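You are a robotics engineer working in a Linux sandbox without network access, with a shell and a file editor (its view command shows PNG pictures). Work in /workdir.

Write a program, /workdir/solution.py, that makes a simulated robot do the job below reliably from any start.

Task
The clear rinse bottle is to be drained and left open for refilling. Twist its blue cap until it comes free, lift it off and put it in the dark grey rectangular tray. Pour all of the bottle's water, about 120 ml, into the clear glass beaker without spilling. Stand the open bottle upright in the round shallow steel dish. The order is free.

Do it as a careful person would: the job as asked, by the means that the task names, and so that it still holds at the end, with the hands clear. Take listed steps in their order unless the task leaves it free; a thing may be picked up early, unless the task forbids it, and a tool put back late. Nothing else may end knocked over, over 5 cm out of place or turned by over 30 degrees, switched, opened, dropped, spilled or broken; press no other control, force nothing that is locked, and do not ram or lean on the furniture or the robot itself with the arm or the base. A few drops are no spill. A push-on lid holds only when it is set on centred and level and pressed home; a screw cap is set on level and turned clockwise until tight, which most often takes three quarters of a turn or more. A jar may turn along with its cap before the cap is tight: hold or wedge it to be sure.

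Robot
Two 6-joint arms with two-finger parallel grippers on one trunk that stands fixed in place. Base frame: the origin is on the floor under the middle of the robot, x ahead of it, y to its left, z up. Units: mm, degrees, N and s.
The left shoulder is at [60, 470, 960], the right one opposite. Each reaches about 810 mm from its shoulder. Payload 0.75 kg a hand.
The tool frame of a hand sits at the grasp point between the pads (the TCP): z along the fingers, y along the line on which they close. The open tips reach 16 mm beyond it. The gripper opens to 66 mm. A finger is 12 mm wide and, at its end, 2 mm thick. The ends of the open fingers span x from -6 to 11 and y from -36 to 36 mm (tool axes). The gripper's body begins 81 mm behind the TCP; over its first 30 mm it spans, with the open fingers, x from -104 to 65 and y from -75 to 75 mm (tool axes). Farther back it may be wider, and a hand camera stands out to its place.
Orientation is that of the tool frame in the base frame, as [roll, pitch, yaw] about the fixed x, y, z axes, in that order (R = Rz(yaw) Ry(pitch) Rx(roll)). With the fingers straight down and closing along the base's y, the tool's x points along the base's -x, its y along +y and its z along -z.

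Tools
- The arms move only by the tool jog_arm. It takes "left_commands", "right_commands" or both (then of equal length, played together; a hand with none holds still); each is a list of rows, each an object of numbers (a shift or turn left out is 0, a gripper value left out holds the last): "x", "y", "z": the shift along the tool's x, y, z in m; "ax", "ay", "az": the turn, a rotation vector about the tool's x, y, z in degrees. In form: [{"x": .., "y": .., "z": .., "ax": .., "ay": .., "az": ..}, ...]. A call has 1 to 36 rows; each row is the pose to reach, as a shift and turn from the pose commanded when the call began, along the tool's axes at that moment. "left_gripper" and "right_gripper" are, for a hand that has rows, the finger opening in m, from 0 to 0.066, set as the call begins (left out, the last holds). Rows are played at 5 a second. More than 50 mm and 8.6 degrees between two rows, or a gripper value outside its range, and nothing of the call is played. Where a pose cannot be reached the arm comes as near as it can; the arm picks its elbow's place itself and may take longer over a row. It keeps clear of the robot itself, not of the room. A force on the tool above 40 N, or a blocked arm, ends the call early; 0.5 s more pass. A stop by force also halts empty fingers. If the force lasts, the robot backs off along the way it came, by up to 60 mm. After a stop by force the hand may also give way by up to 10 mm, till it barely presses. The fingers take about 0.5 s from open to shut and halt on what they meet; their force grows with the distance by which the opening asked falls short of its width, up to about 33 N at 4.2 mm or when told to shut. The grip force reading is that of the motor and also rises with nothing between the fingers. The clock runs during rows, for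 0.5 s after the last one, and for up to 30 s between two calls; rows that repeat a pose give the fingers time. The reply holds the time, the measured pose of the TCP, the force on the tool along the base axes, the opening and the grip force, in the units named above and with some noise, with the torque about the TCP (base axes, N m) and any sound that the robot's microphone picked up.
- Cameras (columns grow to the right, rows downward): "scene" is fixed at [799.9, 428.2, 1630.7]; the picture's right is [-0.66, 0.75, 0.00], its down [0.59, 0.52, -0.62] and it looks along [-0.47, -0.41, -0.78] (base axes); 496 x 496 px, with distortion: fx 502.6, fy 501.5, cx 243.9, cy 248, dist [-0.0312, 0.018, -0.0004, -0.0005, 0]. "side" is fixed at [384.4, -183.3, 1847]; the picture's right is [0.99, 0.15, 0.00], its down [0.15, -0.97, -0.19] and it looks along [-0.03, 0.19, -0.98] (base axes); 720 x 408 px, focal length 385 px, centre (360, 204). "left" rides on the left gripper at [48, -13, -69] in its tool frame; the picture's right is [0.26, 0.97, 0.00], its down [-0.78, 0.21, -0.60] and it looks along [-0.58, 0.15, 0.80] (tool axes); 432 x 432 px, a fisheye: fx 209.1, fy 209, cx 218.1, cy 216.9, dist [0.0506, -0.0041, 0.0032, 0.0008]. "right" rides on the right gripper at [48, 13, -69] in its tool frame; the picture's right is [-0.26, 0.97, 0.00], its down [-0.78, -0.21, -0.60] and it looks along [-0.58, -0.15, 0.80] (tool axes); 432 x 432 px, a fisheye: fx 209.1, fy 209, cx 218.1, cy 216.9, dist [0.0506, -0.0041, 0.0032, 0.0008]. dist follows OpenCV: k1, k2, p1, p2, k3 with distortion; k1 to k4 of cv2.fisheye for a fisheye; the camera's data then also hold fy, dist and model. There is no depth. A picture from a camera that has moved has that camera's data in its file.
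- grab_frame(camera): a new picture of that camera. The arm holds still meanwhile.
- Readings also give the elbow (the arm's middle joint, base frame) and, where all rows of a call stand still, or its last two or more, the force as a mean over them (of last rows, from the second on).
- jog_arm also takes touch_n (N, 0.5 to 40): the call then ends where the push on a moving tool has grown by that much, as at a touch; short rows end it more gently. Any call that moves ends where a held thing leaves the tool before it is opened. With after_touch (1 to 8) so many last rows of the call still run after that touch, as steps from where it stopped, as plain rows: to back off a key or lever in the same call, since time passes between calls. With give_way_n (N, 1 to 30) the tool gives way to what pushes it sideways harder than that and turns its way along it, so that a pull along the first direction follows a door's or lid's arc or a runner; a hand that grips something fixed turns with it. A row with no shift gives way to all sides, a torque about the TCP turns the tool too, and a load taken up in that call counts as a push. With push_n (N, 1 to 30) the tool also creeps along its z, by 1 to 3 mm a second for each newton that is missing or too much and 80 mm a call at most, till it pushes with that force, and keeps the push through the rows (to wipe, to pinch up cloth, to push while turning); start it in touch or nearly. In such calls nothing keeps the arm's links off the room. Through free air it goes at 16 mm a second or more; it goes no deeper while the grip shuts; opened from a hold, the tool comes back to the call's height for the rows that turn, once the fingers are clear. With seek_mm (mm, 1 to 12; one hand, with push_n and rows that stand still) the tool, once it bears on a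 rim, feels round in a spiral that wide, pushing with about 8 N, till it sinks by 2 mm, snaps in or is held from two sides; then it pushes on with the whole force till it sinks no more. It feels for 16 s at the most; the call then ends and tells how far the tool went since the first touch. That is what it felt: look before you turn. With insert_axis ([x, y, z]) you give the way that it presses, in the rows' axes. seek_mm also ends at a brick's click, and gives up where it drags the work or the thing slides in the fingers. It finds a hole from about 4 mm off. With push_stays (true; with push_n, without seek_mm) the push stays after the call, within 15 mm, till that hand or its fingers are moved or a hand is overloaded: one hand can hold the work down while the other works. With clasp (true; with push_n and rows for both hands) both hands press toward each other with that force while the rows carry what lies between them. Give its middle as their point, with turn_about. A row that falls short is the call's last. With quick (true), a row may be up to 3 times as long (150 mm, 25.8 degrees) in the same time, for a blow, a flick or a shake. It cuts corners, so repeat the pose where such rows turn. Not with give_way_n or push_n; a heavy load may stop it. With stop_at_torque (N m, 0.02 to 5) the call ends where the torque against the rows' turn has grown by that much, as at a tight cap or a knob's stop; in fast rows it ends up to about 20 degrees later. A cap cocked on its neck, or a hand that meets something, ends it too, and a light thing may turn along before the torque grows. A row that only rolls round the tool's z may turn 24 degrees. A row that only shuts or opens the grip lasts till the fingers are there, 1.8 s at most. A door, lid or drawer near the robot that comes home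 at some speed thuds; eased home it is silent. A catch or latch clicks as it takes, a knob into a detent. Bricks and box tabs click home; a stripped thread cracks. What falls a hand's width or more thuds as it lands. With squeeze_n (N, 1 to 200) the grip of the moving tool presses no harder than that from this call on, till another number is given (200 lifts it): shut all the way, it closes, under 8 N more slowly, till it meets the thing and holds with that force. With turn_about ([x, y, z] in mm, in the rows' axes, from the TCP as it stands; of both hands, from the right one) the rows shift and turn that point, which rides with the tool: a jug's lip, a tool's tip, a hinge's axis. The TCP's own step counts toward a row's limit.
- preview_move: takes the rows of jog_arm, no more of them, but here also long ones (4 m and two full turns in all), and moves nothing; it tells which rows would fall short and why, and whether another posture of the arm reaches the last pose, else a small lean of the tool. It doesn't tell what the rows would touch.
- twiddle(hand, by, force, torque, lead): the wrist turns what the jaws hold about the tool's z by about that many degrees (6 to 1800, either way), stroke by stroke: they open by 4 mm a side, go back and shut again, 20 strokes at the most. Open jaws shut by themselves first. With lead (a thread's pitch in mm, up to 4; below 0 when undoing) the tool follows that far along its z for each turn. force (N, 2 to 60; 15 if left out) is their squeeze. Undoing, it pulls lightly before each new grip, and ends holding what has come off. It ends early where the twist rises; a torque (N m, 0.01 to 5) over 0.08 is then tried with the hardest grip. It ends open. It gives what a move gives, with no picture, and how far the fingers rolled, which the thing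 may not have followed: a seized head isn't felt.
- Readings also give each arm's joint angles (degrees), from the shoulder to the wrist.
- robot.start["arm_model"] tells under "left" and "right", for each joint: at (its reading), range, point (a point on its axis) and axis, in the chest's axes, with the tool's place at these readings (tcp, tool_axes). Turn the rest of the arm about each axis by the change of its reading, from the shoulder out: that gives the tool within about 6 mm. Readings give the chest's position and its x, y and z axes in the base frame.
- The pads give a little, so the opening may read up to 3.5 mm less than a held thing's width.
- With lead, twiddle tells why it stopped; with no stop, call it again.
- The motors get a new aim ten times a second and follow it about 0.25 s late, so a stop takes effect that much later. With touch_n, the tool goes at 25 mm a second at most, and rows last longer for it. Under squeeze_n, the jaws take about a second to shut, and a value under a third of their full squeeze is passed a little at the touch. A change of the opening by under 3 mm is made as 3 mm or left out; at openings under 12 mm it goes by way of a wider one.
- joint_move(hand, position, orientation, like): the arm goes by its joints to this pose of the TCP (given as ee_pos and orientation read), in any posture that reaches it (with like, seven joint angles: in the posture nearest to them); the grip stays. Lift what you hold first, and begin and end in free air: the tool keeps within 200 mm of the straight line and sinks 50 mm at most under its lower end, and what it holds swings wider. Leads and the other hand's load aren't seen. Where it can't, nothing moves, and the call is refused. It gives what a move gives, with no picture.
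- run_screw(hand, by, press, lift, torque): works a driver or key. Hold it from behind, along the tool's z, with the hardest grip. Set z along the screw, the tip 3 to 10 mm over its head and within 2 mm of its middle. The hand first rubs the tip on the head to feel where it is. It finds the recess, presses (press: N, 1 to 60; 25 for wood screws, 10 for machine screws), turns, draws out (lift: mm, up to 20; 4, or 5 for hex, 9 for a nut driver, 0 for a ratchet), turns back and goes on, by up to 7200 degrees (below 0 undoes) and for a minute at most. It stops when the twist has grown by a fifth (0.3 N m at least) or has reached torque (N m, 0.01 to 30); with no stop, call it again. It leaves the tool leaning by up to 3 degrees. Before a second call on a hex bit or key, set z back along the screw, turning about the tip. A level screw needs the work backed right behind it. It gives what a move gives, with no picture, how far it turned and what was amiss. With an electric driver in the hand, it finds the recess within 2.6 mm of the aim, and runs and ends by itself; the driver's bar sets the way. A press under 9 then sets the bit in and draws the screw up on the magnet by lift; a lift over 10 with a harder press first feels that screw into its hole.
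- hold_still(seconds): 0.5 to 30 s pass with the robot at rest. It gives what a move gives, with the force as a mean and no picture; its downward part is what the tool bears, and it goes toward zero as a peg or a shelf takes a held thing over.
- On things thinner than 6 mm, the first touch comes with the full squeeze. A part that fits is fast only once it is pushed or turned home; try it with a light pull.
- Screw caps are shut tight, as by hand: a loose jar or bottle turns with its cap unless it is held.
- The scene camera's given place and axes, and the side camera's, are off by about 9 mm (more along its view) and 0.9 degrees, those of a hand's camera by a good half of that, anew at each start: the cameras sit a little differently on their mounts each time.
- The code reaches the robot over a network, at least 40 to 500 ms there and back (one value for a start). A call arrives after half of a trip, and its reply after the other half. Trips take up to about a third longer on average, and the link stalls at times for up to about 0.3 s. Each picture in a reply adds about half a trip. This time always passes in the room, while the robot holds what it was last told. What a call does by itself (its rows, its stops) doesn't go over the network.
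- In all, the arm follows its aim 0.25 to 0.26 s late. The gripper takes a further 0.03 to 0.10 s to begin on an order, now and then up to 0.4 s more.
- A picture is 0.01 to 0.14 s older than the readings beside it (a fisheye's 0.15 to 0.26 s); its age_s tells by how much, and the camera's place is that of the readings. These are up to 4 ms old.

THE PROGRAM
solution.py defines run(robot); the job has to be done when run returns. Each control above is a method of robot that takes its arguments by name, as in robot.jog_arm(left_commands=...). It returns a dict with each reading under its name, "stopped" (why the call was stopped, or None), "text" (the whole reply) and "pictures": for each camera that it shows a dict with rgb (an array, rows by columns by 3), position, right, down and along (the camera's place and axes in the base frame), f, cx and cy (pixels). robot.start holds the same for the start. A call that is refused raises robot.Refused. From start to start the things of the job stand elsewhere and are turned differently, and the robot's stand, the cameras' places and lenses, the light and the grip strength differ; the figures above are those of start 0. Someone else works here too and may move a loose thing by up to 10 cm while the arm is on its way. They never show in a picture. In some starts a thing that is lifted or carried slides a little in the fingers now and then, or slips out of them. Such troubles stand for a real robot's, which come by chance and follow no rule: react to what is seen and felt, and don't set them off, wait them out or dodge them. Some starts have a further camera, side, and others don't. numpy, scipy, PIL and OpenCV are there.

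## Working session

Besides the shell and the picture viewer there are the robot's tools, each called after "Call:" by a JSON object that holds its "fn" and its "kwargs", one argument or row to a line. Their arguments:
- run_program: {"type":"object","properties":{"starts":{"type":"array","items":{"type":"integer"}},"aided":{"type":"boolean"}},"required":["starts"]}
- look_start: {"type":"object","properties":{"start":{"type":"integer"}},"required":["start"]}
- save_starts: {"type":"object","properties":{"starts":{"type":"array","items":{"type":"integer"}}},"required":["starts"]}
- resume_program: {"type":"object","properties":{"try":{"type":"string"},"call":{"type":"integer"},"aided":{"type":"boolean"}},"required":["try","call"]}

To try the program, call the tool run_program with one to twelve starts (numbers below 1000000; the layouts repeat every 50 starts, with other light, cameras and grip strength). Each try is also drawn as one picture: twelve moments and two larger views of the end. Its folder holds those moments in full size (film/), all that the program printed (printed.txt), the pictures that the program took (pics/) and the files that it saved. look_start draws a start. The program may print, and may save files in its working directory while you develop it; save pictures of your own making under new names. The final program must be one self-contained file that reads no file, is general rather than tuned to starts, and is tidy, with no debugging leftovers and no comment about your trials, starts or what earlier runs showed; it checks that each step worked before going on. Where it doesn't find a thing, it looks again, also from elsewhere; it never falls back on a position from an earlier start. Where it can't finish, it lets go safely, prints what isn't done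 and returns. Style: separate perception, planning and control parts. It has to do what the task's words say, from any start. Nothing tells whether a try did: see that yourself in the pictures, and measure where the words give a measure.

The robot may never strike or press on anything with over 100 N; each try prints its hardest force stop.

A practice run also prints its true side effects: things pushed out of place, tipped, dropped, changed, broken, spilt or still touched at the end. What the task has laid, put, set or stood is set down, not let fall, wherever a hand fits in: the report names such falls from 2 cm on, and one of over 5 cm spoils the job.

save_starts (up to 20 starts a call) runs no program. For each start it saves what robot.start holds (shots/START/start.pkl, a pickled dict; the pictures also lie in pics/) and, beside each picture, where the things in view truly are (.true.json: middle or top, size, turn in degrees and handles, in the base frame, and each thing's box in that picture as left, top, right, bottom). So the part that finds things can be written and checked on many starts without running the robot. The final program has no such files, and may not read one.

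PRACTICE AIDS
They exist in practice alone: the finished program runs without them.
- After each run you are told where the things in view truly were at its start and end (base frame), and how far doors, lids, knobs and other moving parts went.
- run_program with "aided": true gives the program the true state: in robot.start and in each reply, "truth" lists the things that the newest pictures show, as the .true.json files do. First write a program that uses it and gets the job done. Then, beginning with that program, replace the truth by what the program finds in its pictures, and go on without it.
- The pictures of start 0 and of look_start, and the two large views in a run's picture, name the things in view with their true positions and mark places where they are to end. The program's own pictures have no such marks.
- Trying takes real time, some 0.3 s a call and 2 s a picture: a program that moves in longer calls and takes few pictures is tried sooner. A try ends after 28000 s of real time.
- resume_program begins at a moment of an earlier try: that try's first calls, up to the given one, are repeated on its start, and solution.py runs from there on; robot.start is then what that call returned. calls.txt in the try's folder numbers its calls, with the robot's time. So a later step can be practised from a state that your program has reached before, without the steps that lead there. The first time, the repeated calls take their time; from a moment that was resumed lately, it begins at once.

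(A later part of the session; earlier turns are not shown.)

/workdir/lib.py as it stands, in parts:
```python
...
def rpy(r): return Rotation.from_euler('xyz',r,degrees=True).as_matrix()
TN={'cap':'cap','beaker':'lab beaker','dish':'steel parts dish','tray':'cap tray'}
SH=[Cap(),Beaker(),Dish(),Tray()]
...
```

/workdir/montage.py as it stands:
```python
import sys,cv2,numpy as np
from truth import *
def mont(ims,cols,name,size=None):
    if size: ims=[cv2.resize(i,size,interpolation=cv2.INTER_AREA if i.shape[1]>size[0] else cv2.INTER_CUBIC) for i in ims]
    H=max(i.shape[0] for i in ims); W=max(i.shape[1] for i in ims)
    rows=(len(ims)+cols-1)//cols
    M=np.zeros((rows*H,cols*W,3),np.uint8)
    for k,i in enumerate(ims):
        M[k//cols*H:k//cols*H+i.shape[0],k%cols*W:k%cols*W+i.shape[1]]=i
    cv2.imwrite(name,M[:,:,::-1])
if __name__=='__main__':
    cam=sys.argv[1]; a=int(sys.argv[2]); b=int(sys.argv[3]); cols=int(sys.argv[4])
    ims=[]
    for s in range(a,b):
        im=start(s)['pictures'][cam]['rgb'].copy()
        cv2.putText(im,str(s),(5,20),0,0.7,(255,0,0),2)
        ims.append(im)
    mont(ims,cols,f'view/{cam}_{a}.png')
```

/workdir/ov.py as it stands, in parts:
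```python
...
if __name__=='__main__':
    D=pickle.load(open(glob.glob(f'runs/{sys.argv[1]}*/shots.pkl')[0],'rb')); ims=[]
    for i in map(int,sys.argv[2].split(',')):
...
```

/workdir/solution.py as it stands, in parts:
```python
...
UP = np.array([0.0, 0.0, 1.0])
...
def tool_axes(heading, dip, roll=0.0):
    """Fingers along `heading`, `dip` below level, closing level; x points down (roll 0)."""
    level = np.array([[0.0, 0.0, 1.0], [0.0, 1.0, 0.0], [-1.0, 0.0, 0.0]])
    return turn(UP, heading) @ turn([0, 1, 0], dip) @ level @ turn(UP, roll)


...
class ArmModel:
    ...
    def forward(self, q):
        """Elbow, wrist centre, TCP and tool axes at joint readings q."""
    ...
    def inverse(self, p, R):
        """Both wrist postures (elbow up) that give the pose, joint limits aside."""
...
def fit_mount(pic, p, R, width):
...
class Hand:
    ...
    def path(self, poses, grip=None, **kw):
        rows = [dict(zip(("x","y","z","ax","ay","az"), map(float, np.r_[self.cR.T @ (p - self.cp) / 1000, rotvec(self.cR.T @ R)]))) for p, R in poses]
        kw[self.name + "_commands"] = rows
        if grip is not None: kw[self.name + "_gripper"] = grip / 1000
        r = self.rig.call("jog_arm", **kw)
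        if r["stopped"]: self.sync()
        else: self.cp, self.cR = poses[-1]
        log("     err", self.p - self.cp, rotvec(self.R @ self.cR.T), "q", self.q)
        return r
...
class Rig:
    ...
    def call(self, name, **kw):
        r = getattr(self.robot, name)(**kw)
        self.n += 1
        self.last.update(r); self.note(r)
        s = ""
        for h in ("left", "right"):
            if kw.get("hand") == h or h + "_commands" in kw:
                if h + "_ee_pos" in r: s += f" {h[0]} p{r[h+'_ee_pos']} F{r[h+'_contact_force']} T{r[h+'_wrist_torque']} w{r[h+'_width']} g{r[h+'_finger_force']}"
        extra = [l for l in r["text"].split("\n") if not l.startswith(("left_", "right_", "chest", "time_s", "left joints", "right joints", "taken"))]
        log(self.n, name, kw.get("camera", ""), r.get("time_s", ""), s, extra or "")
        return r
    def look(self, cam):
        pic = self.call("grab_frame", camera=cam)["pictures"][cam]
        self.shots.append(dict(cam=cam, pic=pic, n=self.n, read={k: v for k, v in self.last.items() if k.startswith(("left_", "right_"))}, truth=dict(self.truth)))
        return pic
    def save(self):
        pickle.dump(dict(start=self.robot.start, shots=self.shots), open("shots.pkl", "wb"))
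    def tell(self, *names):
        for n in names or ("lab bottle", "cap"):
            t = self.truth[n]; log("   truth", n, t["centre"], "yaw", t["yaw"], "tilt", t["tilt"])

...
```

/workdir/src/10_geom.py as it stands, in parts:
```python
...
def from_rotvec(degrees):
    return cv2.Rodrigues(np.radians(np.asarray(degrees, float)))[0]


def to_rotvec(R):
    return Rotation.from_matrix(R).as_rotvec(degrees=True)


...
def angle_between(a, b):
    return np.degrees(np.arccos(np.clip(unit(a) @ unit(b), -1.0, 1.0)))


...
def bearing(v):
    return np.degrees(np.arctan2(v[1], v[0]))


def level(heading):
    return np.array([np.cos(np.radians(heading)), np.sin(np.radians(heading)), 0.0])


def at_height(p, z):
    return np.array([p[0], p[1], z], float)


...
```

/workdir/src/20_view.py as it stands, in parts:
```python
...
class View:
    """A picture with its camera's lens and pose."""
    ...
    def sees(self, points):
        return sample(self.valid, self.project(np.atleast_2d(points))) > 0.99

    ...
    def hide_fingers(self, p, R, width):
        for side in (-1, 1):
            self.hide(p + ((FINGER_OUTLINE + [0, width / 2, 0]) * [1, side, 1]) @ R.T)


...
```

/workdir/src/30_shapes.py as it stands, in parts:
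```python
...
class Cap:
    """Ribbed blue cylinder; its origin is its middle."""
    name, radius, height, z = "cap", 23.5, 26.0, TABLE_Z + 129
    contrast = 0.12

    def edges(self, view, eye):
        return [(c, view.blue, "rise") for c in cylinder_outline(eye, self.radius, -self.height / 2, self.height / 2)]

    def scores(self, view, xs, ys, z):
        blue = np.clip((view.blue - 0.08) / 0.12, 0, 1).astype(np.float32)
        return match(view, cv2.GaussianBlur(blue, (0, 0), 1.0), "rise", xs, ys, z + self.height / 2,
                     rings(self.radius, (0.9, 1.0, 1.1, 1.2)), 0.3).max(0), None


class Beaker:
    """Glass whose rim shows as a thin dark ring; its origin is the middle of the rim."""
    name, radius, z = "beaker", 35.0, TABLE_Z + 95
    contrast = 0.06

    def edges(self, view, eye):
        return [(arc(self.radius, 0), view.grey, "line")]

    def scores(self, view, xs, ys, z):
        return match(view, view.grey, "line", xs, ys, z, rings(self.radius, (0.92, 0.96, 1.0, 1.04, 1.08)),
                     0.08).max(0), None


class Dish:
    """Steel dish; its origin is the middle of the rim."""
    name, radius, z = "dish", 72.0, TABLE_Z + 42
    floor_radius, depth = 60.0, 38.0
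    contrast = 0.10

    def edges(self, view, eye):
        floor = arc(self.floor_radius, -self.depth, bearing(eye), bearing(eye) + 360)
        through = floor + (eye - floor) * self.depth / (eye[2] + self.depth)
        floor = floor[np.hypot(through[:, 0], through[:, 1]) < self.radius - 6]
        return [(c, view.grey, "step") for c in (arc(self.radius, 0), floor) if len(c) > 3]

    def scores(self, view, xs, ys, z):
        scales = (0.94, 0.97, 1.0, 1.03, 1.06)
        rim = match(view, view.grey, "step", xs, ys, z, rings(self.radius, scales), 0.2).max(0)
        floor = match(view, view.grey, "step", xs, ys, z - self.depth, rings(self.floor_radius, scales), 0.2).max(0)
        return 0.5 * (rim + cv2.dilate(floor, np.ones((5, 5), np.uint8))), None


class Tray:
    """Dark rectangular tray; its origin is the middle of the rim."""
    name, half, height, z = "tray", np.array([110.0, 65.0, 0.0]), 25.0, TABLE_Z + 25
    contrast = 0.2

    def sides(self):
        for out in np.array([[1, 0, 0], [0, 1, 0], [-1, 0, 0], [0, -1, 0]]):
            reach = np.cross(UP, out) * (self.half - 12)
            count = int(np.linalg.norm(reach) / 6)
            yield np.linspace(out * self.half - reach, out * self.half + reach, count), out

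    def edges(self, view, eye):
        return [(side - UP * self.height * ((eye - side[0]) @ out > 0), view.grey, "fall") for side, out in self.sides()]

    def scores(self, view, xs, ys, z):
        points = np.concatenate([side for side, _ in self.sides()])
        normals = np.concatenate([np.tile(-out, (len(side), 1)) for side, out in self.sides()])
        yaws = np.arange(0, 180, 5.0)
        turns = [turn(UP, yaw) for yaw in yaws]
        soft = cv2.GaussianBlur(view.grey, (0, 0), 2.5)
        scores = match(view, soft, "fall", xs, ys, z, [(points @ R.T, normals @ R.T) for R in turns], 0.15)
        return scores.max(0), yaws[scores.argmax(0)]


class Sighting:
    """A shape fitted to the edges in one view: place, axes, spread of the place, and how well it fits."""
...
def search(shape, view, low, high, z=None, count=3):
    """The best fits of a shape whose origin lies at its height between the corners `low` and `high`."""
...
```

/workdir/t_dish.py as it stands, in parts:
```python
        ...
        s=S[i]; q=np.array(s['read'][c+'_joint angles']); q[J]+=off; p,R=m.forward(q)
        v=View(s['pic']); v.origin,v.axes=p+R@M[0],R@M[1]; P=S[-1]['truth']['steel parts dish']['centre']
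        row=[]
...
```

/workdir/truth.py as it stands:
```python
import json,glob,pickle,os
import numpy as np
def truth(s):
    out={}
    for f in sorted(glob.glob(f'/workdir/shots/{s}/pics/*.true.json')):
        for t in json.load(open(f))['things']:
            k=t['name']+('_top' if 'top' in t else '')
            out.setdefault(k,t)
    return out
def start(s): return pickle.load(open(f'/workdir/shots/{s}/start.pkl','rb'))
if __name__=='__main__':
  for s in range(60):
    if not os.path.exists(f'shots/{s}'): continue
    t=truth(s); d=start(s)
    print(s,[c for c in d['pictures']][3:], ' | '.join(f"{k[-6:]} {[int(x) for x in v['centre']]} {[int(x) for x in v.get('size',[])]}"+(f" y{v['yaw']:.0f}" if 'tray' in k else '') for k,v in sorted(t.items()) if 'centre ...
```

View /workdir/view/a.png

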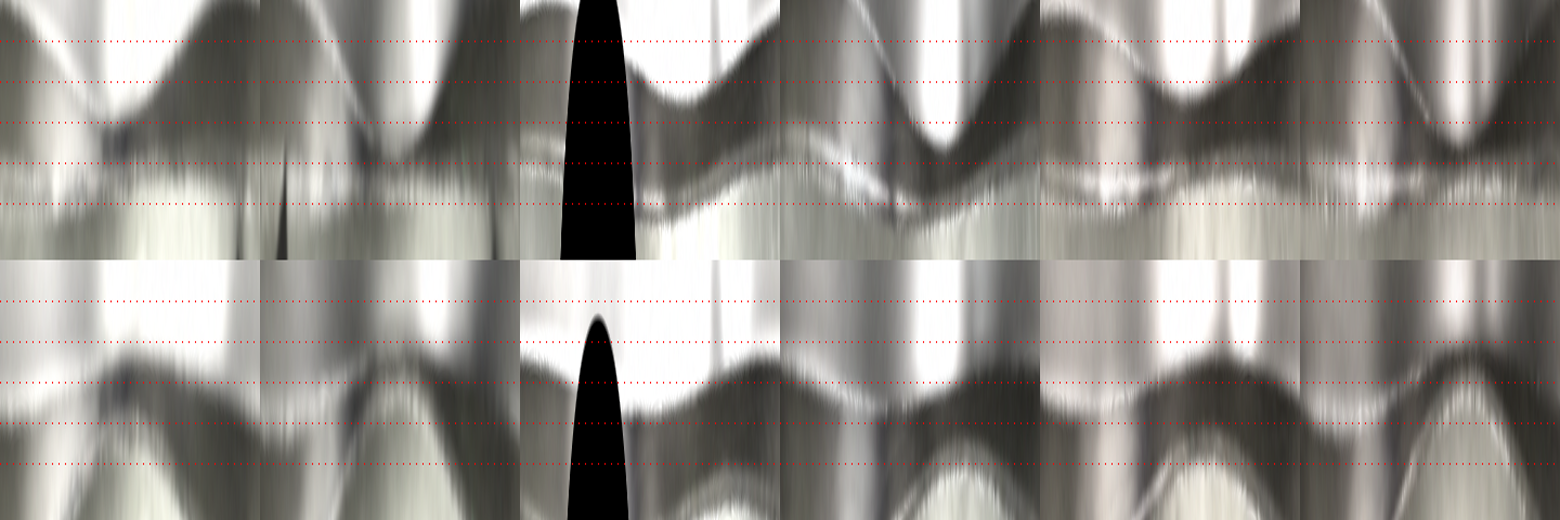

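```bash
cd /workdir; python3 - <<'E'
import re
s=open('src/30_shapes.py').read()
s=s.replace('"dish", 72.0','"dish", 74.0').replace('floor_radius, depth = 60.0, 38.0','floor_radius, depth = 65.5, 40.0').replace('"cap", 23.5','"cap", 23.3').replace('"beaker", 35.0','"beaker", 34.3').replace('[110.0, 65.0, 0.0]','[107.8, 63.2, 0.0]')
s=s.replace("contrast = 0.12","contrast, blur = 0.12, 0.5").replace("contrast = 0.06","contrast, blur = 0.06, 0.7").replace("contrast = 0.10","contrast, blur = 0.10, 1.5").replace("contrast = 0.2\n","contrast, blur = 0.2, 1.5\n")
open('src/30_shapes.py','w').write(s)
E
cat > src/35_map.py <<'E'


# --------------------------------------------------------------------------- perception: the map

class Eye:
    """A hand camera on an arm whose joints read off by unknown amounts.

    `errors` holds the seven joint offsets, then a small turn and shift of the camera on its mount.
    """
    SPREAD = np.array([1.2, 1.2, 0.01, 1.2, 3.0, 3.0, 3.0, 0.5, 0.5, 0.5, 1.0, 1.0, 1.0])

    def __init__(self, model):
        self.model = model
        self.errors = np.zeros(13)
        self.mount = None

    def pose(self, reading):
        """Place and axes of the camera at these joint readings."""
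        p, R = self.model.forward(reading + self.errors[:7])
        return p + R @ (self.mount[0] + self.errors[10:]), R @ from_rotvec(self.errors[7:10]) @ self.mount[1]

    def slopes(self, reading, point):
        """How a point that rides with the camera moves with each error."""
        axes, pivots, _, R = self.model.chain(reading + self.errors[:7])
        origin = self.pose(reading)[0]
        return np.c_[np.radians(np.cross(axes, point - pivots)).T, np.radians(np.cross(R.T, point - origin)).T, R]


class Map:
    """Places of the things on the table and the errors of both arms, adjusted together to all sightings."""

    def __init__(self, eyes):
        self.eyes = list(eyes)
        self.places, self.heights = [], []
        self.current, self.axes = {}, {}
        self.records = []
        self.spread = np.diag(np.tile(Eye.SPREAD, len(self.eyes)) ** 2)

    def __contains__(self, shape):
        return shape in self.current

    def __getitem__(self, shape):
        return self.places[self.current[shape]].copy()

    def forget(self, shape):
        self.current.pop(shape, None)

    def record(self, sighting, index):
        view = sighting.view
        local = (sighting.place - view.origin) @ view.axes
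        spread = view.axes.T @ sighting.spread @ view.axes + np.outer(local, local) * 0.012 ** 2
        return view.eye, view.reading, index, local, spread + np.eye(3) * (sighting.shape.blur ** 2 + 0.5)

    def linearise(self, record):
        """Miss, slopes over all unknowns and spread of one record, in the base frame."""
        eye, reading, index, local, spread = record
        origin, axes = eye.pose(reading)
        seen = origin + axes @ local
        slopes = np.zeros((3, 13 * len(self.eyes) + 3 * len(self.places)))
        k = 13 * self.eyes.index(eye)
        slopes[:, k:k + 13] = eye.slopes(reading, seen)
        if index is None:
            return seen, slopes, axes @ spread @ axes.T
        k = 13 * len(self.eyes) + 3 * index
        slopes[:, k:k + 3] = -np.eye(3)
        return seen - self.places[index], slopes, axes @ spread @ axes.T

    def surprise(self, sighting):
        """How far, in standard deviations, a sighting lies from the thing's height and from its known place."""
        seen, slopes, spread = self.linearise(self.record(sighting, None))
        high = abs(seen[2] - sighting.shape.z) / np.sqrt((slopes @ self.spread @ slopes.T + spread)[2, 2] + 4)
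        if sighting.shape not in self:
            return high, np.inf
        miss, slopes, spread = self.linearise(self.record(sighting, self.current[sighting.shape]))
        return high, np.sqrt(miss @ np.linalg.solve(slopes @ self.spread @ slopes.T + spread + np.eye(3), miss))

    def add(self, sighting):
        """Take a sighting in; a thing that is not where it was gets a new place."""
        shape = sighting.shape
        if self.surprise(sighting)[1] > 4.5:
            self.current[shape] = len(self.places)
            self.places.append(self.linearise(self.record(sighting, None))[0])
            self.heights.append(shape.z)
        self.axes[shape] = sighting.axes
        self.records.append(self.record(sighting, self.current[shape]))
        self.adjust()

    def adjust(self):
        split = 13 * len(self.eyes)
        prior = np.r_[np.tile(Eye.SPREAD, len(self.eyes)), np.tile([1e3, 1e3, 1.0], len(self.places))] ** -2.0
        for sweep in range(4):
            off = np.concatenate([eye.errors for eye in self.eyes] +
                                 [UP * (p[2] - z) for p, z in zip(self.places, self.heights)])
            normal, pull = np.diag(prior), prior * off
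            for record in self.records:
                miss, slopes, spread = self.linearise(record)
                weight = np.linalg.inv(spread)
                if sweep:
                    weight /= 1 + miss @ weight @ miss / 9
                normal += slopes.T @ weight @ slopes
                pull += slopes.T @ weight @ miss
            self.spread = np.linalg.inv(normal)
            step = -self.spread @ pull
            for eye, change in zip(self.eyes, step[:split].reshape(-1, 13)):
                eye.errors += change
            self.places = [p + change for p, change in zip(self.places, step[split:].reshape(-1, 3))]
E
cat > src/50_arm.py <<'E'


# --------------------------------------------------------------------------- control: the arms

class Trouble(Exception):
    """A step could not be done."""


class Link:
    """The robot and its newest readings."""

    def __init__(self, robot):
        self.robot = robot
        self.readings = dict(robot.start)

    def call(self, name, **arguments):
        reply = getattr(self.robot, name)(**arguments)
        self.readings.update(reply)
        return reply


class Arm:
    """Moves one arm by true poses, allowing for its joint offsets and for the friction in its soft joints."""
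    LAG = np.array([[-0.2, 0.12, 0, -0.08, -0.25, -0.25, -0.3],    # reading less aim, after turning up
                    [0.2, 1.6, 0, 0.8, 0.3, 0.35, 0.3]])           # and after turning down
    OPEN = 66.0

    def __init__(self, link, name):
        self.link, self.name = link, name
        start = link.robot.start
        self.model = ArmModel(start["arm_model"][name], np.array(start["chest position"], float))
        self.eye = Eye(self.model)
        self.lag = self.LAG.copy()
        self.aim = self.reading
        self.mount_score = 0.0

    @property
    def reading(self):
        return np.array(self.link.readings[self.name + "_joint angles"], float)

    @property
    def width(self):
        return self.link.readings[self.name + "_width"]

    @property
    def joints(self):
        return self.reading + self.eye.errors[:7]

    @property
    def pose(self):
        return self.model.forward(self.joints)

    def heading_to(self, point):
        return bearing(point - self.model.shoulder)

    def solve(self, p, R, near=None, least_bend=8.0):
        """True joint angles for a pose, nearest to `near` (else with the forearm unrolled); None if there are none."""
        low, high = self.model.range.T + self.eye.errors[:7]
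        free = high > low
        straight = angle_between(self.model.upper, UP)
        found = [q for q in self.model.inverse(p, R)
                 if np.all((q > low + 3) & (q < high - 3) | ~free) and q[3] - straight > least_bend]
        return min(found, default=None, key=lambda q: abs(q[4]) if near is None else np.abs(q - near).sum())

    def send(self, aims, grip=None, **options):
        """One call through these joint aims; returns why it stopped, if it did."""
        p0, R0 = self.model.forward(self.aim)
        rows = []
        for p, R in map(self.model.forward, aims):
            rows.append(dict(zip(("x", "y", "z", "ax", "ay", "az"),
                                 np.r_[(p - p0) @ R0 / 1000, to_rotvec(R0.T @ R)].tolist())))
        options[self.name + "_commands"] = rows
        if grip is not None:
            options[self.name + "_gripper"] = grip / 1000
        stopped = self.link.call("jog_arm", **options)["stopped"]
        self.aim = self.reading if stopped else aims[-1]
        return stopped

    def play(self, postures, learn=True):
        """Run through true postures, each joint aimed ahead by its lag; returns why it stopped, if it did."""
        for first in range(0, len(postures), 35):
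            begin = self.reading
            lead, last, way, aims = begin - self.aim, begin.copy(), np.full(7, -1), []
            for q in postures[first:first + 35]:
                q = q - self.eye.errors[:7]
                for j in np.flatnonzero(np.abs(q - last) > 0.08):
                    way[j], last[j] = q[j] < last[j], q[j]
                    lead[j] = self.lag[way[j], j]
                aims.append(q - lead)
            stopped = self.send(aims + aims[-1:])
            if stopped:
                return stopped
            for j in np.flatnonzero((way >= 0) & learn):
                self.lag[way[j], j] += 0.7 * np.clip(self.reading[j] - q[j], -0.6, 0.6)
        return None

    def postures(self, poses):
        found = [self.joints]
        for p, R in poses:
            found.append(self.solve(p, R, found[-1], least_bend=3.0))
            if found[-1] is None:
                raise Trouble(f"the {self.name} arm cannot reach {np.round(p)}")
        return found[1:]

    def thread(self, postures, step=25.0, spin=6.0):
        """Even, eased steps along a chain of postures: at most `step` mm and `spin` degrees each."""
        chain = np.array([self.joints] + list(postures))
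        places = np.array([self.model.forward(q)[0] for q in chain])
        costs = np.maximum(np.linalg.norm(np.diff(places, axis=0), axis=1) / step,
                           np.abs(np.diff(chain, axis=0)).sum(1) / (1.6 * spin))
        costs = np.maximum(costs, np.abs(np.diff(chain, axis=0)).max(1) / spin)
        along = np.r_[0, np.cumsum(costs + 1e-6)]
        t = np.linspace(0, 1, int(1.3 * along[-1]) + 3)[1:]
        t = along[-1] * (t - 0.3 * np.sin(2 * np.pi * t) / (2 * np.pi))
        return list(np.array([np.interp(t, along, column) for column in chain.T]).T)

    def glide(self, p, R=None, step=25.0, spin=6.0, learn=True):
        """Go straight to a pose; returns why it stopped, if it did."""
        p0, R0 = self.pose
        change = np.zeros(3) if R is None else to_rotvec(R @ R0.T)
        count = int(max(np.linalg.norm(p - p0) / 20, np.linalg.norm(change) / 8)) + 1
        poses = [(p0 + (p - p0) * k / count, from_rotvec(change * k / count) @ R0) for k in range(1, count + 1)]
        return self.play(self.thread(self.postures(poses), step, spin), learn)

    def settle(self, p, R, step=25.0, spin=6.0, within=1.8):
        """Glide to a pose and take up what is left over."""
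        for _ in range(3):
            stopped = self.glide(p, R, step, spin)
            if stopped or np.linalg.norm(self.pose[0] - p) < within:
                break
        return stopped

    def swing(self, p, R):
        """Go by the joints, in free air and with nothing that could spill; True if the arm got there."""
        q = self.solve(p, R)
        if q is None:
            return False
        aim = q - self.eye.errors[:7] - self.lag.mean(0)
        place, axes = self.model.forward(aim)
        try:
            reply = self.link.call("joint_move", hand=self.name, position=place.tolist(), like=aim.tolist(),
                                   orientation=Rotation.from_matrix(axes).as_euler("xyz", degrees=True).tolist())
        except self.link.robot.Refused:
            return False
        self.aim = self.reading if reply["stopped"] else aim
        return not reply["stopped"]

    def grip(self, width):
        self.send([self.aim] * 3, grip=width)
        return self.width

    def look(self):
        """A picture from the hand camera, placed by the calibrated arm."""
        view = View(self.link.call("grab_frame", camera=self.name)["pictures"][self.name])
        if self.mount_score < 0.6 and self.width > self.OPEN - 2:
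            readings = self.link.readings
            axes = Rotation.from_euler("xyz", readings[self.name + "_orientation"], degrees=True).as_matrix()
            *mount, score = fit_mount(view, np.array(readings[self.name + "_ee_pos"]), axes, self.width)
            if score > self.mount_score:
                self.eye.mount, self.mount_score = mount, score
        view.eye, view.reading = self.eye, self.reading
        view.origin, view.axes = self.eye.pose(view.reading)
        view.hide_fingers(*self.pose, self.width)
        return view
E
cat > dev/harness.py <<'E'


# ---- DEV HARNESS
import pickle, builtins, traceback
np.set_printoptions(precision=1, suppress=True, linewidth=220)
LOG = open("log.txt", "w")
def log(*a): builtins.print(*a, file=LOG, flush=True)
TRUTH, SHOTS, MOVES, COUNT = {}, [], [], [0]
TN = {'cap': 'cap', 'beaker': 'lab beaker', 'dish': 'steel parts dish', 'tray': 'cap tray'}
def tell(*names):
    for n in names or ("lab bottle", "cap"):
        if n in TRUTH: t = TRUTH[n]; log("   truth", n, t["centre"], "yaw", t["yaw"], "tilt", t["tilt"])
def _note(r):
    for t in r.get("truth", []) or []:
        if "centre" in t: TRUTH[t["name"]] = t
_call = Link.call
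def _logged(self, name, **kw):
    try: r = _call(self, name, **kw)
    except Exception as e:
        log("REFUSED", name, e); raise
    COUNT[0] += 1; _note(r); s = ""
    for h in ("left", "right"):
        if (kw.get("hand") == h or h + "_commands" in kw) and h + "_ee_pos" in r:
            s += f" {h[0]} n{len(kw.get(h + '_commands', []))} p{r[h+'_ee_pos']} q{r[h+'_joint angles']} F{r[h+'_contact_force']} w{r[h+'_width']} g{r[h+'_finger_force']}".replace(", ", " ")
    extra = [l for l in r["text"].split("\n") if not l.startswith(("left_", "right_", "chest", "time_s", "left joints", "right joints", "taken"))]
    if name == "grab_frame":
        SHOTS.append(dict(cam=kw["camera"], pic=r["pictures"][kw["camera"]], n=COUNT[0], read={k: v for k, v in self.readings.items() if k.startswith(("left_", "right_"))}, truth=dict(TRUTH))); extra = []
    log("#", COUNT[0], name, kw.get("camera", ""), r.get("time_s", ""), s, ("NOTE " + str(extra)) if extra else "")
    return r
Link.call = _logged
_send = Arm.send
def _sent(self, aims, **kw):
    before, aim0 = self.reading, self.aim
    r = _send(self, aims, **kw); MOVES.append(dict(arm=self.name, before=before, aim0=aim0, aims=np.array(aims), after=self.reading, stop=r, w=self.width)); return r
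Arm.send = _sent
_glide = Arm.glide
def _glided(self, p, R=None, *a, **kw):
    r = _glide(self, p, R, *a, **kw); log("     miss", self.pose[0] - p, "" if R is None else to_rotvec(self.pose[1] @ R.T), "at", self.pose[0]); return r
Arm.glide = _glided
_look = Arm.look
def _looked(self):
    v = _look(self); SHOTS[-1].update(origin=v.origin, axes=v.axes, errors=self.eye.errors.copy(), mount=self.eye.mount); return v
Arm.look = _looked
_add = Map.add
def _added(self, s):
    sur = self.surprise(s); n = len(self.places); _add(self, s); t = TRUTH.get(TN[s.shape.name])
    log("  seen", s.shape.name, s.place, f"q{s.quality:.2f} shown{s.shown:.2f} sur {sur[0]:.1f} {sur[1]:.1f}", "NEW" if len(self.places) > n else "", "->", self[s.shape], "err", "" if t is None else self[s.shape][:2] - t["centre"][:2])
Map.add = _added
_run = run
def run(robot):
    _note(robot.start)
    try: _run(robot)
    except Exception: log(traceback.format_exc()); builtins.print(traceback.format_exc()[-400:])
    finally: pickle.dump(dict(start={k: v for k, v in robot.start.items() if k != "pictures"}, shots=SHOTS, moves=MOVES), open("shots.pkl", "wb"))
E
cat > dev/x1.py <<'E'

CAP, BEAKER, DISH, TRAY = Cap(), Beaker(), Dish(), Tray()
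def scan(m, view, shapes):
    for sh in shapes:
        P = at_height(TRUTH[TN[sh.name]]["centre"], sh.z); d = view.origin - P
        if np.linalg.norm(d) > 480 or d[2] / np.linalg.norm(d) < 0.15 or not view.sees(P)[0]: continue
        r = [s for s in search(sh, view, P - 50, P + 50) if s.quality > 0.6 and s.shown > 0.6 and m.surprise(s)[0] < 4]
        if r: m.add(max(r, key=lambda s: s.quality * s.shown)); view.origin, view.axes = view.eye.pose(view.reading)
        else: log("  missed", sh.name)
def run(robot):
    link = Link(robot); L, R = Arm(link, "left"), Arm(link, "right"); m = Map([L.eye, R.eye]); ALL = (CAP, BEAKER, DISH, TRAY)
    L.swing(np.array([420., 300, 1100]), tool_axes(0, 90)); scan(m, L.look(), ALL)
    for p, h, d in (([420., -330, 1100], 0, 90), ([440., -120, 1080], 0, 80), ([400., -100, 1040], 90, 80)):
        R.swing(np.array(p), tool_axes(h, d)); scan(m, R.look(), ALL)
    R.swing(np.array([330., -330, 1080]), tool_axes(30, 90))
    for p, h, d in (([440., 110, 1080], 0, 80), ([400., 150, 1040], -90, 80)):
        L.swing(np.array(p), tool_axes(h, d)); scan(m, L.look(), ALL)
    # cap approach
    def frame(back, up, dip=10):
        c = m[CAP]; h = L.heading_to(c); return c - level(h) * back + UP * up, tool_axes(h, dip)
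    L.swing(*frame(90, 130, 25)); scan(m, L.look(), ALL)
    L.settle(*frame(70, 75, 12)); scan(m, L.look(), ALL)
    L.settle(*frame(45, 45)); scan(m, L.look(), ALL)
    log("errors", L.eye.errors, R.eye.errors)
    L.settle(*frame(0, 30)); L.look()
    L.settle(*frame(-21.7, 0), step=10); L.look()
    H = 82
    L.glide(*frame(-21.7, H - 129 - 3.8), step=5); L.look(); tell()
    log("WIDTH", L.grip(0)); L.look(); tell()
    p, Rl = L.pose; mouth = Rl.T @ (at_height(m[CAP], 916) - p); axis = Rl.T @ UP; log("mouth", mouth, axis)
    def hold(at, tilt=0.0, dip=None):
        """tool pose that puts the mouth (tilt 0) there"""
        Rr = tool_axes(L.heading_to(at), 10); return at - Rr @ mouth, Rr
    L.glide(p + UP * 125, step=12)
    T = np.array([380., -130, 1040]); L.settle(*hold(T), step=20)
    def capnow(): p, Rl = L.pose; return p + Rl @ (mouth - 7 * axis), Rl @ axis
    c, ax = capnow(); hd = L.heading_to(T) + 180
    Rt = tool_axes(hd, 90)
    R.swing(c + UP * 75, Rt)
    for up in (70, 40):
        R.settle(c + UP * up, Rt); v = R.look(); s = Sighting(CAP, v, c, np.eye(3), (16, 10, 6, 3, 2)); log("cap seen", s.place, "fk", capnow()[0], s.quality, s.shown, s.axes[:, 2] * 57); tell(); c = s.place
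    R.settle(c + UP * 10 - Rt[:, 0] * 2, Rt, step=8); R.look(); link.call("grab_frame", camera="scene")
    q0 = R.joints
    def roll(a, learn=True): q = R.joints; q[6] = q0[6] + a; return R.play(R.thread([q], spin=6.5), learn)
    sgn = -R.model.sign[6]
    for k in range(9):
        roll(-35 * sgn); log("WIDTH cap", R.grip(0)); roll(35 * sgn, False); R.look(); tell()
        if k < 8: R.grip(60)
    before = L.pose[0]; R.glide(R.pose[0] + UP * 12, step=3, learn=False); log("left moved", L.pose[0] - before)
    R.glide(R.pose[0] + UP * 50, step=10); R.look(); tell()
    t = m[TRAY]; Rt = tool_axes(R.heading_to(t), 90)
    R.glide(at_height(t, 1050), Rt); R.settle(at_height(t, 900), Rt); scan(m, R.look(), [TRAY])
    for z in (830, 815, 810, 807, 804, 801, 798):
        R.glide(at_height(t, z), Rt, step=10, learn=z > 812)
    R.look(); tell(); R.grip(66); R.glide(at_height(t, 950), Rt); scan(m, R.look(), [TRAY]); tell()
    for off, dip in (([0, -90, 60], 50), ([0, -70, 10], 20)):
        R.swing(T + off, tool_axes(75, dip)); R.look()
E
cat > mk.sh <<'E'
#!/bin/bash
# mk.sh dev/xN.py  -> experiment;  mk.sh -> dev build;  mk.sh final -> clean build
if [ "$1" = final ]; then cat src/*.py > solution.py
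elif [ -n "$1" ]; then cat src/[0-5]*.py "$1" dev/harness.py > solution.py
else cat src/*.py dev/harness.py > solution.py; fi
python3 -m py_compile solution.py && wc -l solution.py
E
cat > lg.sh <<'E'
#!/bin/bash
grep -v "^# \|  miss " runs/$1*/log.txt | sed 's/  */ /g' | cut -c1-${2:-200}; grep NOTE runs/$1*/log.txt | sed 's/ p\[.*NOTE/ /' | cut -c1-250
E
chmod +x *.sh; ./mk.sh dev/x1.py
```

```text
800 solution.py
```

Call:
{"fn": "run_program", "kwargs": {
  "starts": [5],
  "aided": true
}}

```text
start 5: the program ran to its end; ended at 187 s after 108 calls; force stops 0; side effects: water jug is still touched; picture: runs/008_start5/film.png
truly, at the start (base frame, mm): lab bottle middle [374.0, -30.0, 848.0], turned 144.0 degrees; cap middle [374.0, -30.0, 909.0], turned 144.0 degrees; cap tray top [327.0, -394.0, 784.0], turned 84.0 degrees; lab beaker middle [429.0, -159.0, 827.0], turned 46.0 degrees; nut dish top [463.0, 280.0, 794.0], turned -2.0 degrees; cap tray middle [327.0, -394.0, 792.0], turned 84.0 degrees; steel parts dish middle [463.0, 280.0, 801.0], turned -2.0 degrees; nut driver middle [580.0, -300.0, 795.0], turned -82.0 degrees; felt wiping block middle [590.0, 190.0, 789.0], turned -80.0 degrees
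truly, at the end (base frame, mm): lab bottle middle [379.0, -138.0, 977.0], turned 139.0 degrees; cap middle [328.0, -402.0, 797.0], turned -91.0 degrees; cap tray top [332.0, -403.0, 784.0], turned 84.0 degrees; lab beaker middle [429.0, -159.0, 827.0], turned 46.0 degrees; nut dish top [463.0, 280.0, 794.0], turned -2.0 degrees; index card middle [610.0, -80.0, 781.0], turned -87.0 degrees; nut driver middle [580.0, -300.0, 795.0], turned -82.0 degrees; cap tray middle [332.0, -403.0, 792.0], turned 84.0 degrees; torch middle [710.0, -300.0, 802.0], turned -96.0 degrees; rubber stamp middle [780.0, -140.0, 819.0], turned -90.0 degrees; felt wiping block middle [590.0, 190.0, 789.0], turned -80.0 degrees
truly, parts that move: left bench drawer slides from 0 (shut) to 340 (open) mm: 0 at the start, 0 to 0 on the way, 0 at the end; parts scale tare button slides from 0 (shut) to 2 (open) mm: -0 at the start, -0 to -0 on the way, -0 at the end; press lever turns from 0 (shut) to 110 (open) degrees: -0 at the start, -0 to -0 on the way, -0 at the end; right bench drawer slides from 0 (shut) to 340 (open) mm: 0 at the start, 0 to 0 on the way, 0 at the end; scan button slides from 0 (shut) to 3 (open) mm: -0 at the start, -0 to -0 on the way, -0 at the end
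```

```bash
cd /workdir; ./lg.sh 008 170; grep "  miss " runs/008*/log.txt | sed 's/  */ /g' | tail -32
```

```text
 seen dish [451.4 277.5 819.2] q0.70 shown1.00 sur 0.2 inf NEW -> [453.4 276.4 822. ] err [-9.6 -3.6]
 seen beaker [ 425. -157.4 866.3] q0.94 shown1.00 sur 0.5 inf NEW -> [ 427.6 -149.5 875. ] err [-1.4 9.5]
 seen tray [ 327.7 -387.5 803.1] q1.00 shown1.00 sur 0.2 inf NEW -> [ 325.8 -389.7 805. ] err [-1.2 4.3]
 seen cap [369.7 -26.8 913.7] q1.00 shown0.69 sur 0.8 inf NEW -> [364.7 -26.6 909.1] err [-9.3 3.4]
 seen beaker [ 422.6 -154.5 868.5] q0.94 shown1.00 sur 1.0 1.1 -> [ 430. -156.7 874.7] err [1. 2.3]
 seen tray [ 327.8 -395.9 803.6] q1.00 shown0.63 sur 0.2 0.4 -> [ 328.8 -394.8 805. ] err [ 1.8 -0.8]
 seen cap [375.5 -30.3 913.7] q1.00 shown1.00 sur 1.2 1.4 -> [374.4 -28.9 909.5] err [0.4 1.1]
 seen beaker [ 431.8 -158.8 873.5] q0.94 shown1.00 sur 0.4 1.0 -> [ 431.2 -158.4 874.4] err [2.2 0.6]
 missed cap
 missed beaker
 seen dish [471.6 285.7 798.8] q0.60 shown1.00 sur 1.9 3.1 -> [449. 312.7 821.9] err [-14. 32.7]
 seen cap [370.2 -14. 903.3] q1.00 shown1.00 sur 0.5 1.1 -> [368.7 -23.7 909.6] err [-5.3 6.3]
 missed beaker
 missed dish
 seen cap [385. -21.9 908.9] q0.98 shown1.00 sur 0.0 3.3 -> [367.6 -21.7 909.5] err [-6.4 8.3]
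 missed beaker
 seen cap [367.1 -29.4 909.1] q0.93 shown1.00 sur 0.0 2.9 -> [372.5 -25.8 909.6] err [-1.5 4.2]
 missed beaker
errors [ 1. -1.3 0. 0.6 -2.5 0.4 6.9 -0.3 -0.2 -0.2 0.2 0.1 -0.8] [ 0.4 -0.2 0. -0.6 -0. 0. 0.5 0. -0.2 -0. -0.3 -0. -0.1]
 truth lab bottle [374.0, -30.0, 848.0] yaw 144.0 tilt 0
 truth cap [374.0, -30.0, 909.0] yaw 144.0 tilt 0
WIDTH 62.8
 truth lab bottle [374.0, -30.0, 848.0] yaw 144.0 tilt 0
 truth cap [373.0, -30.0, 909.0] yaw 144.0 tilt 0
mouth [-53.7 1.3 -31. ] [-1. 0. -0.2]
cap seen [ 379.7 -136.8 1028. ] fk [ 379.6 -131. 1024.7] 1.0 1.0 [ 0.7 -1.9 57. ]
 truth lab bottle [380.0, -137.0, 962.0] yaw 139.0 tilt 1
 truth cap [380.0, -138.0, 1023.0] yaw 139.0 tilt 1
cap seen [ 379.8 -136.8 1029.3] fk [ 379.6 -130.9 1026.2] 0.9830508474576272 1.0 [-0.2 -2. 57. ]
 truth lab bottle [380.0, -138.0, 964.0] yaw 139.0 tilt 0
 truth cap [380.0, -138.0, 1024.0] yaw 139.0 tilt 0
WIDTH cap 45.8
 truth lab bottle [379.0, -138.0, 966.0] yaw 139.0 tilt 1
 truth cap [379.0, -138.0, 1028.0] yaw -151.0 tilt 1
WIDTH cap 45.5
 truth lab bottle [379.0, -138.0, 969.0] yaw 139.0 tilt 1
 truth cap [379.0, -138.0, 1031.0] yaw -81.0 tilt 1
WIDTH cap 44.4
 truth lab bottle [379.0, -138.0, 970.0] yaw 139.0 tilt 1
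 truth cap [378.0, -139.0, 1033.0] yaw -12.0 tilt 1
WIDTH cap 45.8
 truth lab bottle [379.0, -138.0, 971.0] yaw 139.0 tilt 1
 truth cap [378.0, -139.0, 1035.0] yaw 58.0 tilt 1
WIDTH cap 45.5
 truth lab bottle [379.0, -138.0, 972.0] yaw 139.0 tilt 1
 truth cap [378.0, -139.0, 1036.0] yaw 128.0 tilt 1
WIDTH cap 44.4
 truth lab bottle [379.0, -138.0, 973.0] yaw 139.0 tilt 1
 truth cap [378.0, -139.0, 1038.0] yaw -163.0 tilt 1
WIDTH cap 45.5
 truth lab bottle [379.0, -138.0, 974.0] yaw 139.0 tilt 1
 truth cap [378.0, -138.0, 1039.0] yaw -93.0 tilt 1
WIDTH cap 45.8
 truth lab bottle [379.0, -138.0, 974.0] yaw 139.0 tilt 1
 truth cap [378.0, -138.0, 1040.0] yaw -23.0 tilt 1
WIDTH cap 44.4
 truth lab bottle [378.0, -138.0, 975.0] yaw 139.0 tilt 1
 truth cap [377.0, -138.0, 1041.0] yaw 47.0 tilt 2
left moved [0. 0. 0.]
 truth lab bottle [379.0, -138.0, 975.0] yaw 139.0 tilt 1
 truth cap [377.0, -137.0, 1102.0] yaw 47.0 tilt 2
 missed tray
 truth lab bottle [379.0, -138.0, 977.0] yaw 139.0 tilt 1
 truth cap [326.0, -395.0, 798.0] yaw -91.0 tilt 1
 seen tray [ 337. -401.4 806.9] q0.95 shown0.91 sur 0.5 4.3 -> [ 331.7 -395.6 804.9] err [-0.3 7.4]
 truth lab bottle [379.0, -138.0, 977.0] yaw 139.0 tilt 1
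 truth cap [328.0, -402.0, 797.0] yaw -91.0 tilt 0
 miss [-0.9 -0.1 0.9] [ 0.3 -0.3 -0.3] at [329.7 37.6 985.4]
 miss [-1.2 0.1 -0.3] [ 0.1 -0. -0.1] at [347.3 12.3 954.4]
 miss [ 1.1 1. -1.4] [0.1 0.4 0.3] at [373.5 -24.8 938.2]
 miss [ 1.1 -0.2 -0.4] [-0. 0. 0.] at [373.5 -26. 939.2]
 miss [ 0.6 -1.4 -0.3] [-0. -0.2 -0.1] at [384.7 -45.6 909.3]
 miss [-0.7 -0.1 -1. ] [ 0. -0. 0.2] at [383.4 -44.3 857.8]
 miss [ 1.3 2. -24.1] at [384.2 -42.5 958.6]
 miss [ 0.7 -0.1 -10.6] [1. 0.6 0.2] at [ 389.5 -149.4 971.1]
 miss [ -1.7 -0.3 -13. ] [ 1.2 1. -0.4] at [ 387.1 -149.6 968.7]
 miss [ -0.8 -0.3 -10.6] [ 0.7 0.3 -0.3] at [ 388.1 -149.7 971.1]
 miss [ 0.9 1.2 -0.7] [ 0.1 -0. 0.4] at [ 380.5 -129.7 1092. ]
 miss [ 0.7 1.6 -8.7] [-0.6 0.8 -0.1] at [ 380.4 -135.2 1059.3]
 miss [ 2. -0.6 -3.2] [-0.7 0.2 -0.2] at [ 381.7 -137.4 1064.9]
 miss [ 0.5 0.4 -0.9] [ 0. -0.1 -0. ] at [ 380.2 -136.4 1067.1]
 miss [ 0.3 0.4 -0.4] [-0.1 0.1 0.1] at [ 379.2 -134.6 1038.9]
 miss [-0.4 0.7 -1.1] at [ 375.9 -135.7 1058.2]
 miss [-0.1 -0.1 0.8] at [ 375.9 -135.8 1109. ]
 miss [-0.6 -0.7 0.8] [ 0.3 -0.4 0.2] at [ 328.5 -393.5 1050.8]
 miss [-0.2 -0.2 0.6] [ 0.1 0.2 -0.2] at [ 328.9 -393. 900.6]
 miss [0.7 2.1 0.2] [-0.3 -0.1 0.2] at [ 329.8 -390.7 830.2]
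 miss [-0.3 0.7 0.1] [0.1 0.1 0.3] at [ 328.8 -392.1 815.1]
 miss [-0.4 0.2 -0.6] [ 0.1 -0.1 -0.4] at [ 328.8 -392.6 809.4]
 miss [ 1.2 0.6 -0.2] [ 0.2 -0.3 -0.4] at [ 330.3 -392.2 806.8]
 miss [ 0.3 -0.2 0.1] [ 0.2 -0.4 -0.4] at [ 329.4 -393. 804.1]
 miss [ 0.4 -0.3 1.8] [ 0.1 -0.2 -0.4] at [ 329.5 -393.1 802.8]
 miss [2.4 0.2 4.8] [ 0.2 -0.7 -0.5] at [ 331.6 -392.6 802.8]
 miss [-0.9 -0.8 0.5] [ 0.2 -0.3 -0.4] at [ 328.2 -393.6 950.5]
```

View /workdir/runs/008_start5/film.png

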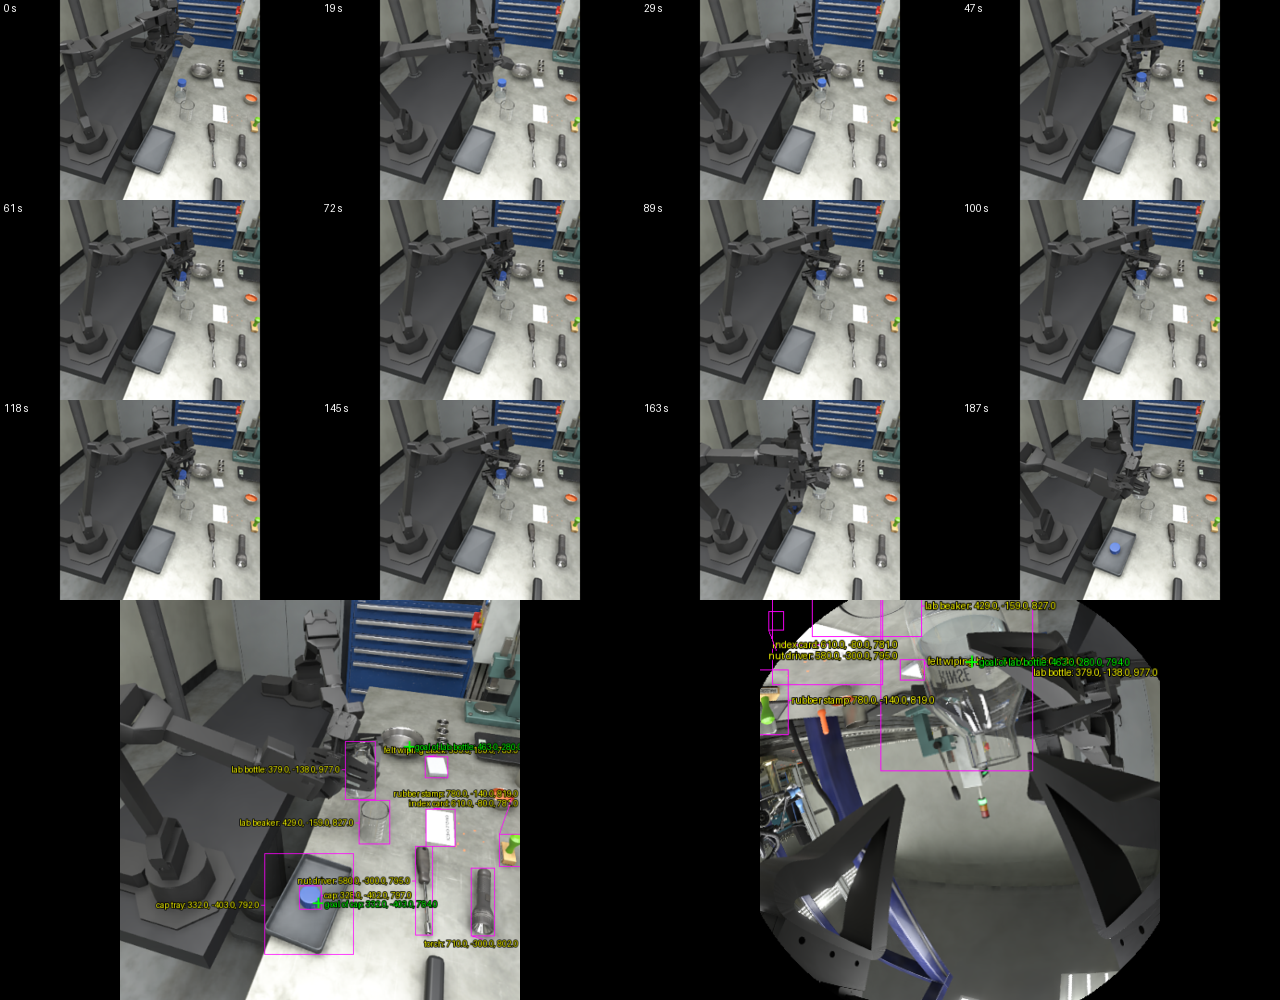

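```bash
cd /workdir; grep grab_frame runs/008*/log.txt | awk '{printf "%s:%s ",$2,$4}'; grep "^# \(9[5-9]\|10[0-4]\) " runs/008*/log.txt | cut -c1-170; cat > shw.py <<'E'
import sys,glob,pickle,cv2
from montage import mont
S=pickle.load(open(glob.glob(f'runs/{sys.argv[1]}*/shots.pkl')[0],'rb'))['shots']; cols=int(sys.argv[2]); size=int(sys.argv[3]); ims=[]
for a in sys.argv[4:]:
    a=a.split(':'); s=[s for s in S if s['n']==int(a[0])][0] if int(a[0])>0 else S[int(a[0])]; im=s['pic']['rgb']
    if len(a)>1: x,y,w=map(int,a[1:]); im=im[y:y+w,x:x+w]
    im=cv2.resize(im,(size,size),interpolation=cv2.INTER_CUBIC if size>im.shape[0] else cv2.INTER_AREA).copy(); cv2.putText(im,f"{s['n']} {s['cam']}",(5,20),0,0.6,(255,0,0),2); ims.append(im)
mont(ims,cols,'view/a.png')
E
python3 shw.py 008 4 400 14 17 19 22 24 -5 -2 -1
```

```text
2:left 4:right 6:right 8:right 11:left 13:left 15:left 17:left 19:left 22:left 24:left 26:left 28:left 35:right 39:right 41:right 42:scene 46:right 51:right 56:right 61:right 66:right 71:right 76:right 81:right 86:right 89:right 93:right 101:right 104:right 106:right 108:right # 95 jog_arm  171.6  r n4 p[324.7 -395.3 812.1] q[15.7 7.0 0.0 135.7 0.2 38.1 -0.9] F[1.6 1.8 7.0] w44.4 g32.9 
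# 96 jog_arm  172.8  r n3 p[324.5 -395.7 806.3] q[15.6 7.9 0.0 136.1 0.2 36.6 -0.3] F[-1.4 -0.1 5.4] w44.4 g32.5 
# 97 jog_arm  174.0  r n3 p[326.2 -395.6 803.8] q[15.6 8.5 0.0 136.0 0.2 35.9 -0.3] F[-6.1 -0.2 4.3] w44.4 g32.6 
# 98 jog_arm  175.2  r n3 p[324.6 -396.1 800.9] q[15.5 8.8 0.0 136.4 0.2 35.1 -0.4] F[1.6 0.3 6.7] w44.4 g33.1 
# 99 jog_arm  176.4  r n3 p[325.0 -396.0 800.1] q[15.5 9.2 0.0 136.2 0.1 35.2 -0.3] F[-12.4 -4.4 10.7] w44.4 g32.8 
# 100 jog_arm  177.6  r n3 p[326.3 -395.9 799.7] q[15.5 9.2 0.0 136.2 0.1 34.6 -0.2] F[-1.5 0.5 25.9] w44.4 g33.0 
# 101 grab_frame right   
# 102 jog_arm  180.0  r n3 p[327.0 -395.2 800.0] q[15.6 9.1 0.0 136.3 0.2 34.4 -0.2] F[3.9 2.2 4.9] w65.8 g0.0 
# 103 jog_arm  182.8  r n11 p[325.5 -396.4 946.5] q[15.4 -10.9 0.0 124.4 0.2 66.9 -0.4] F[3.3 0.6 -9.9] w66.0 g0.1 
# 104 grab_frame right   Traceback (most recent call last):
  File "/workdir/shw.py", line 5, in <module>
    a=a.split(':'); s=[s for s in S if s['n']==int(a[0])][0] if int(a[0])>0 else S[int(a[0])]; im=s['pic']['rgb']
                      ~~~~~~~~~~~~~~~~~~~~~~~~~~~~~~~~~~~^^^
IndexError: list index out of range
```

```bash
cd /workdir; python3 shw.py 008 4 400 13 17 19 22 24 89 93 106
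```

```text
(no output)
```

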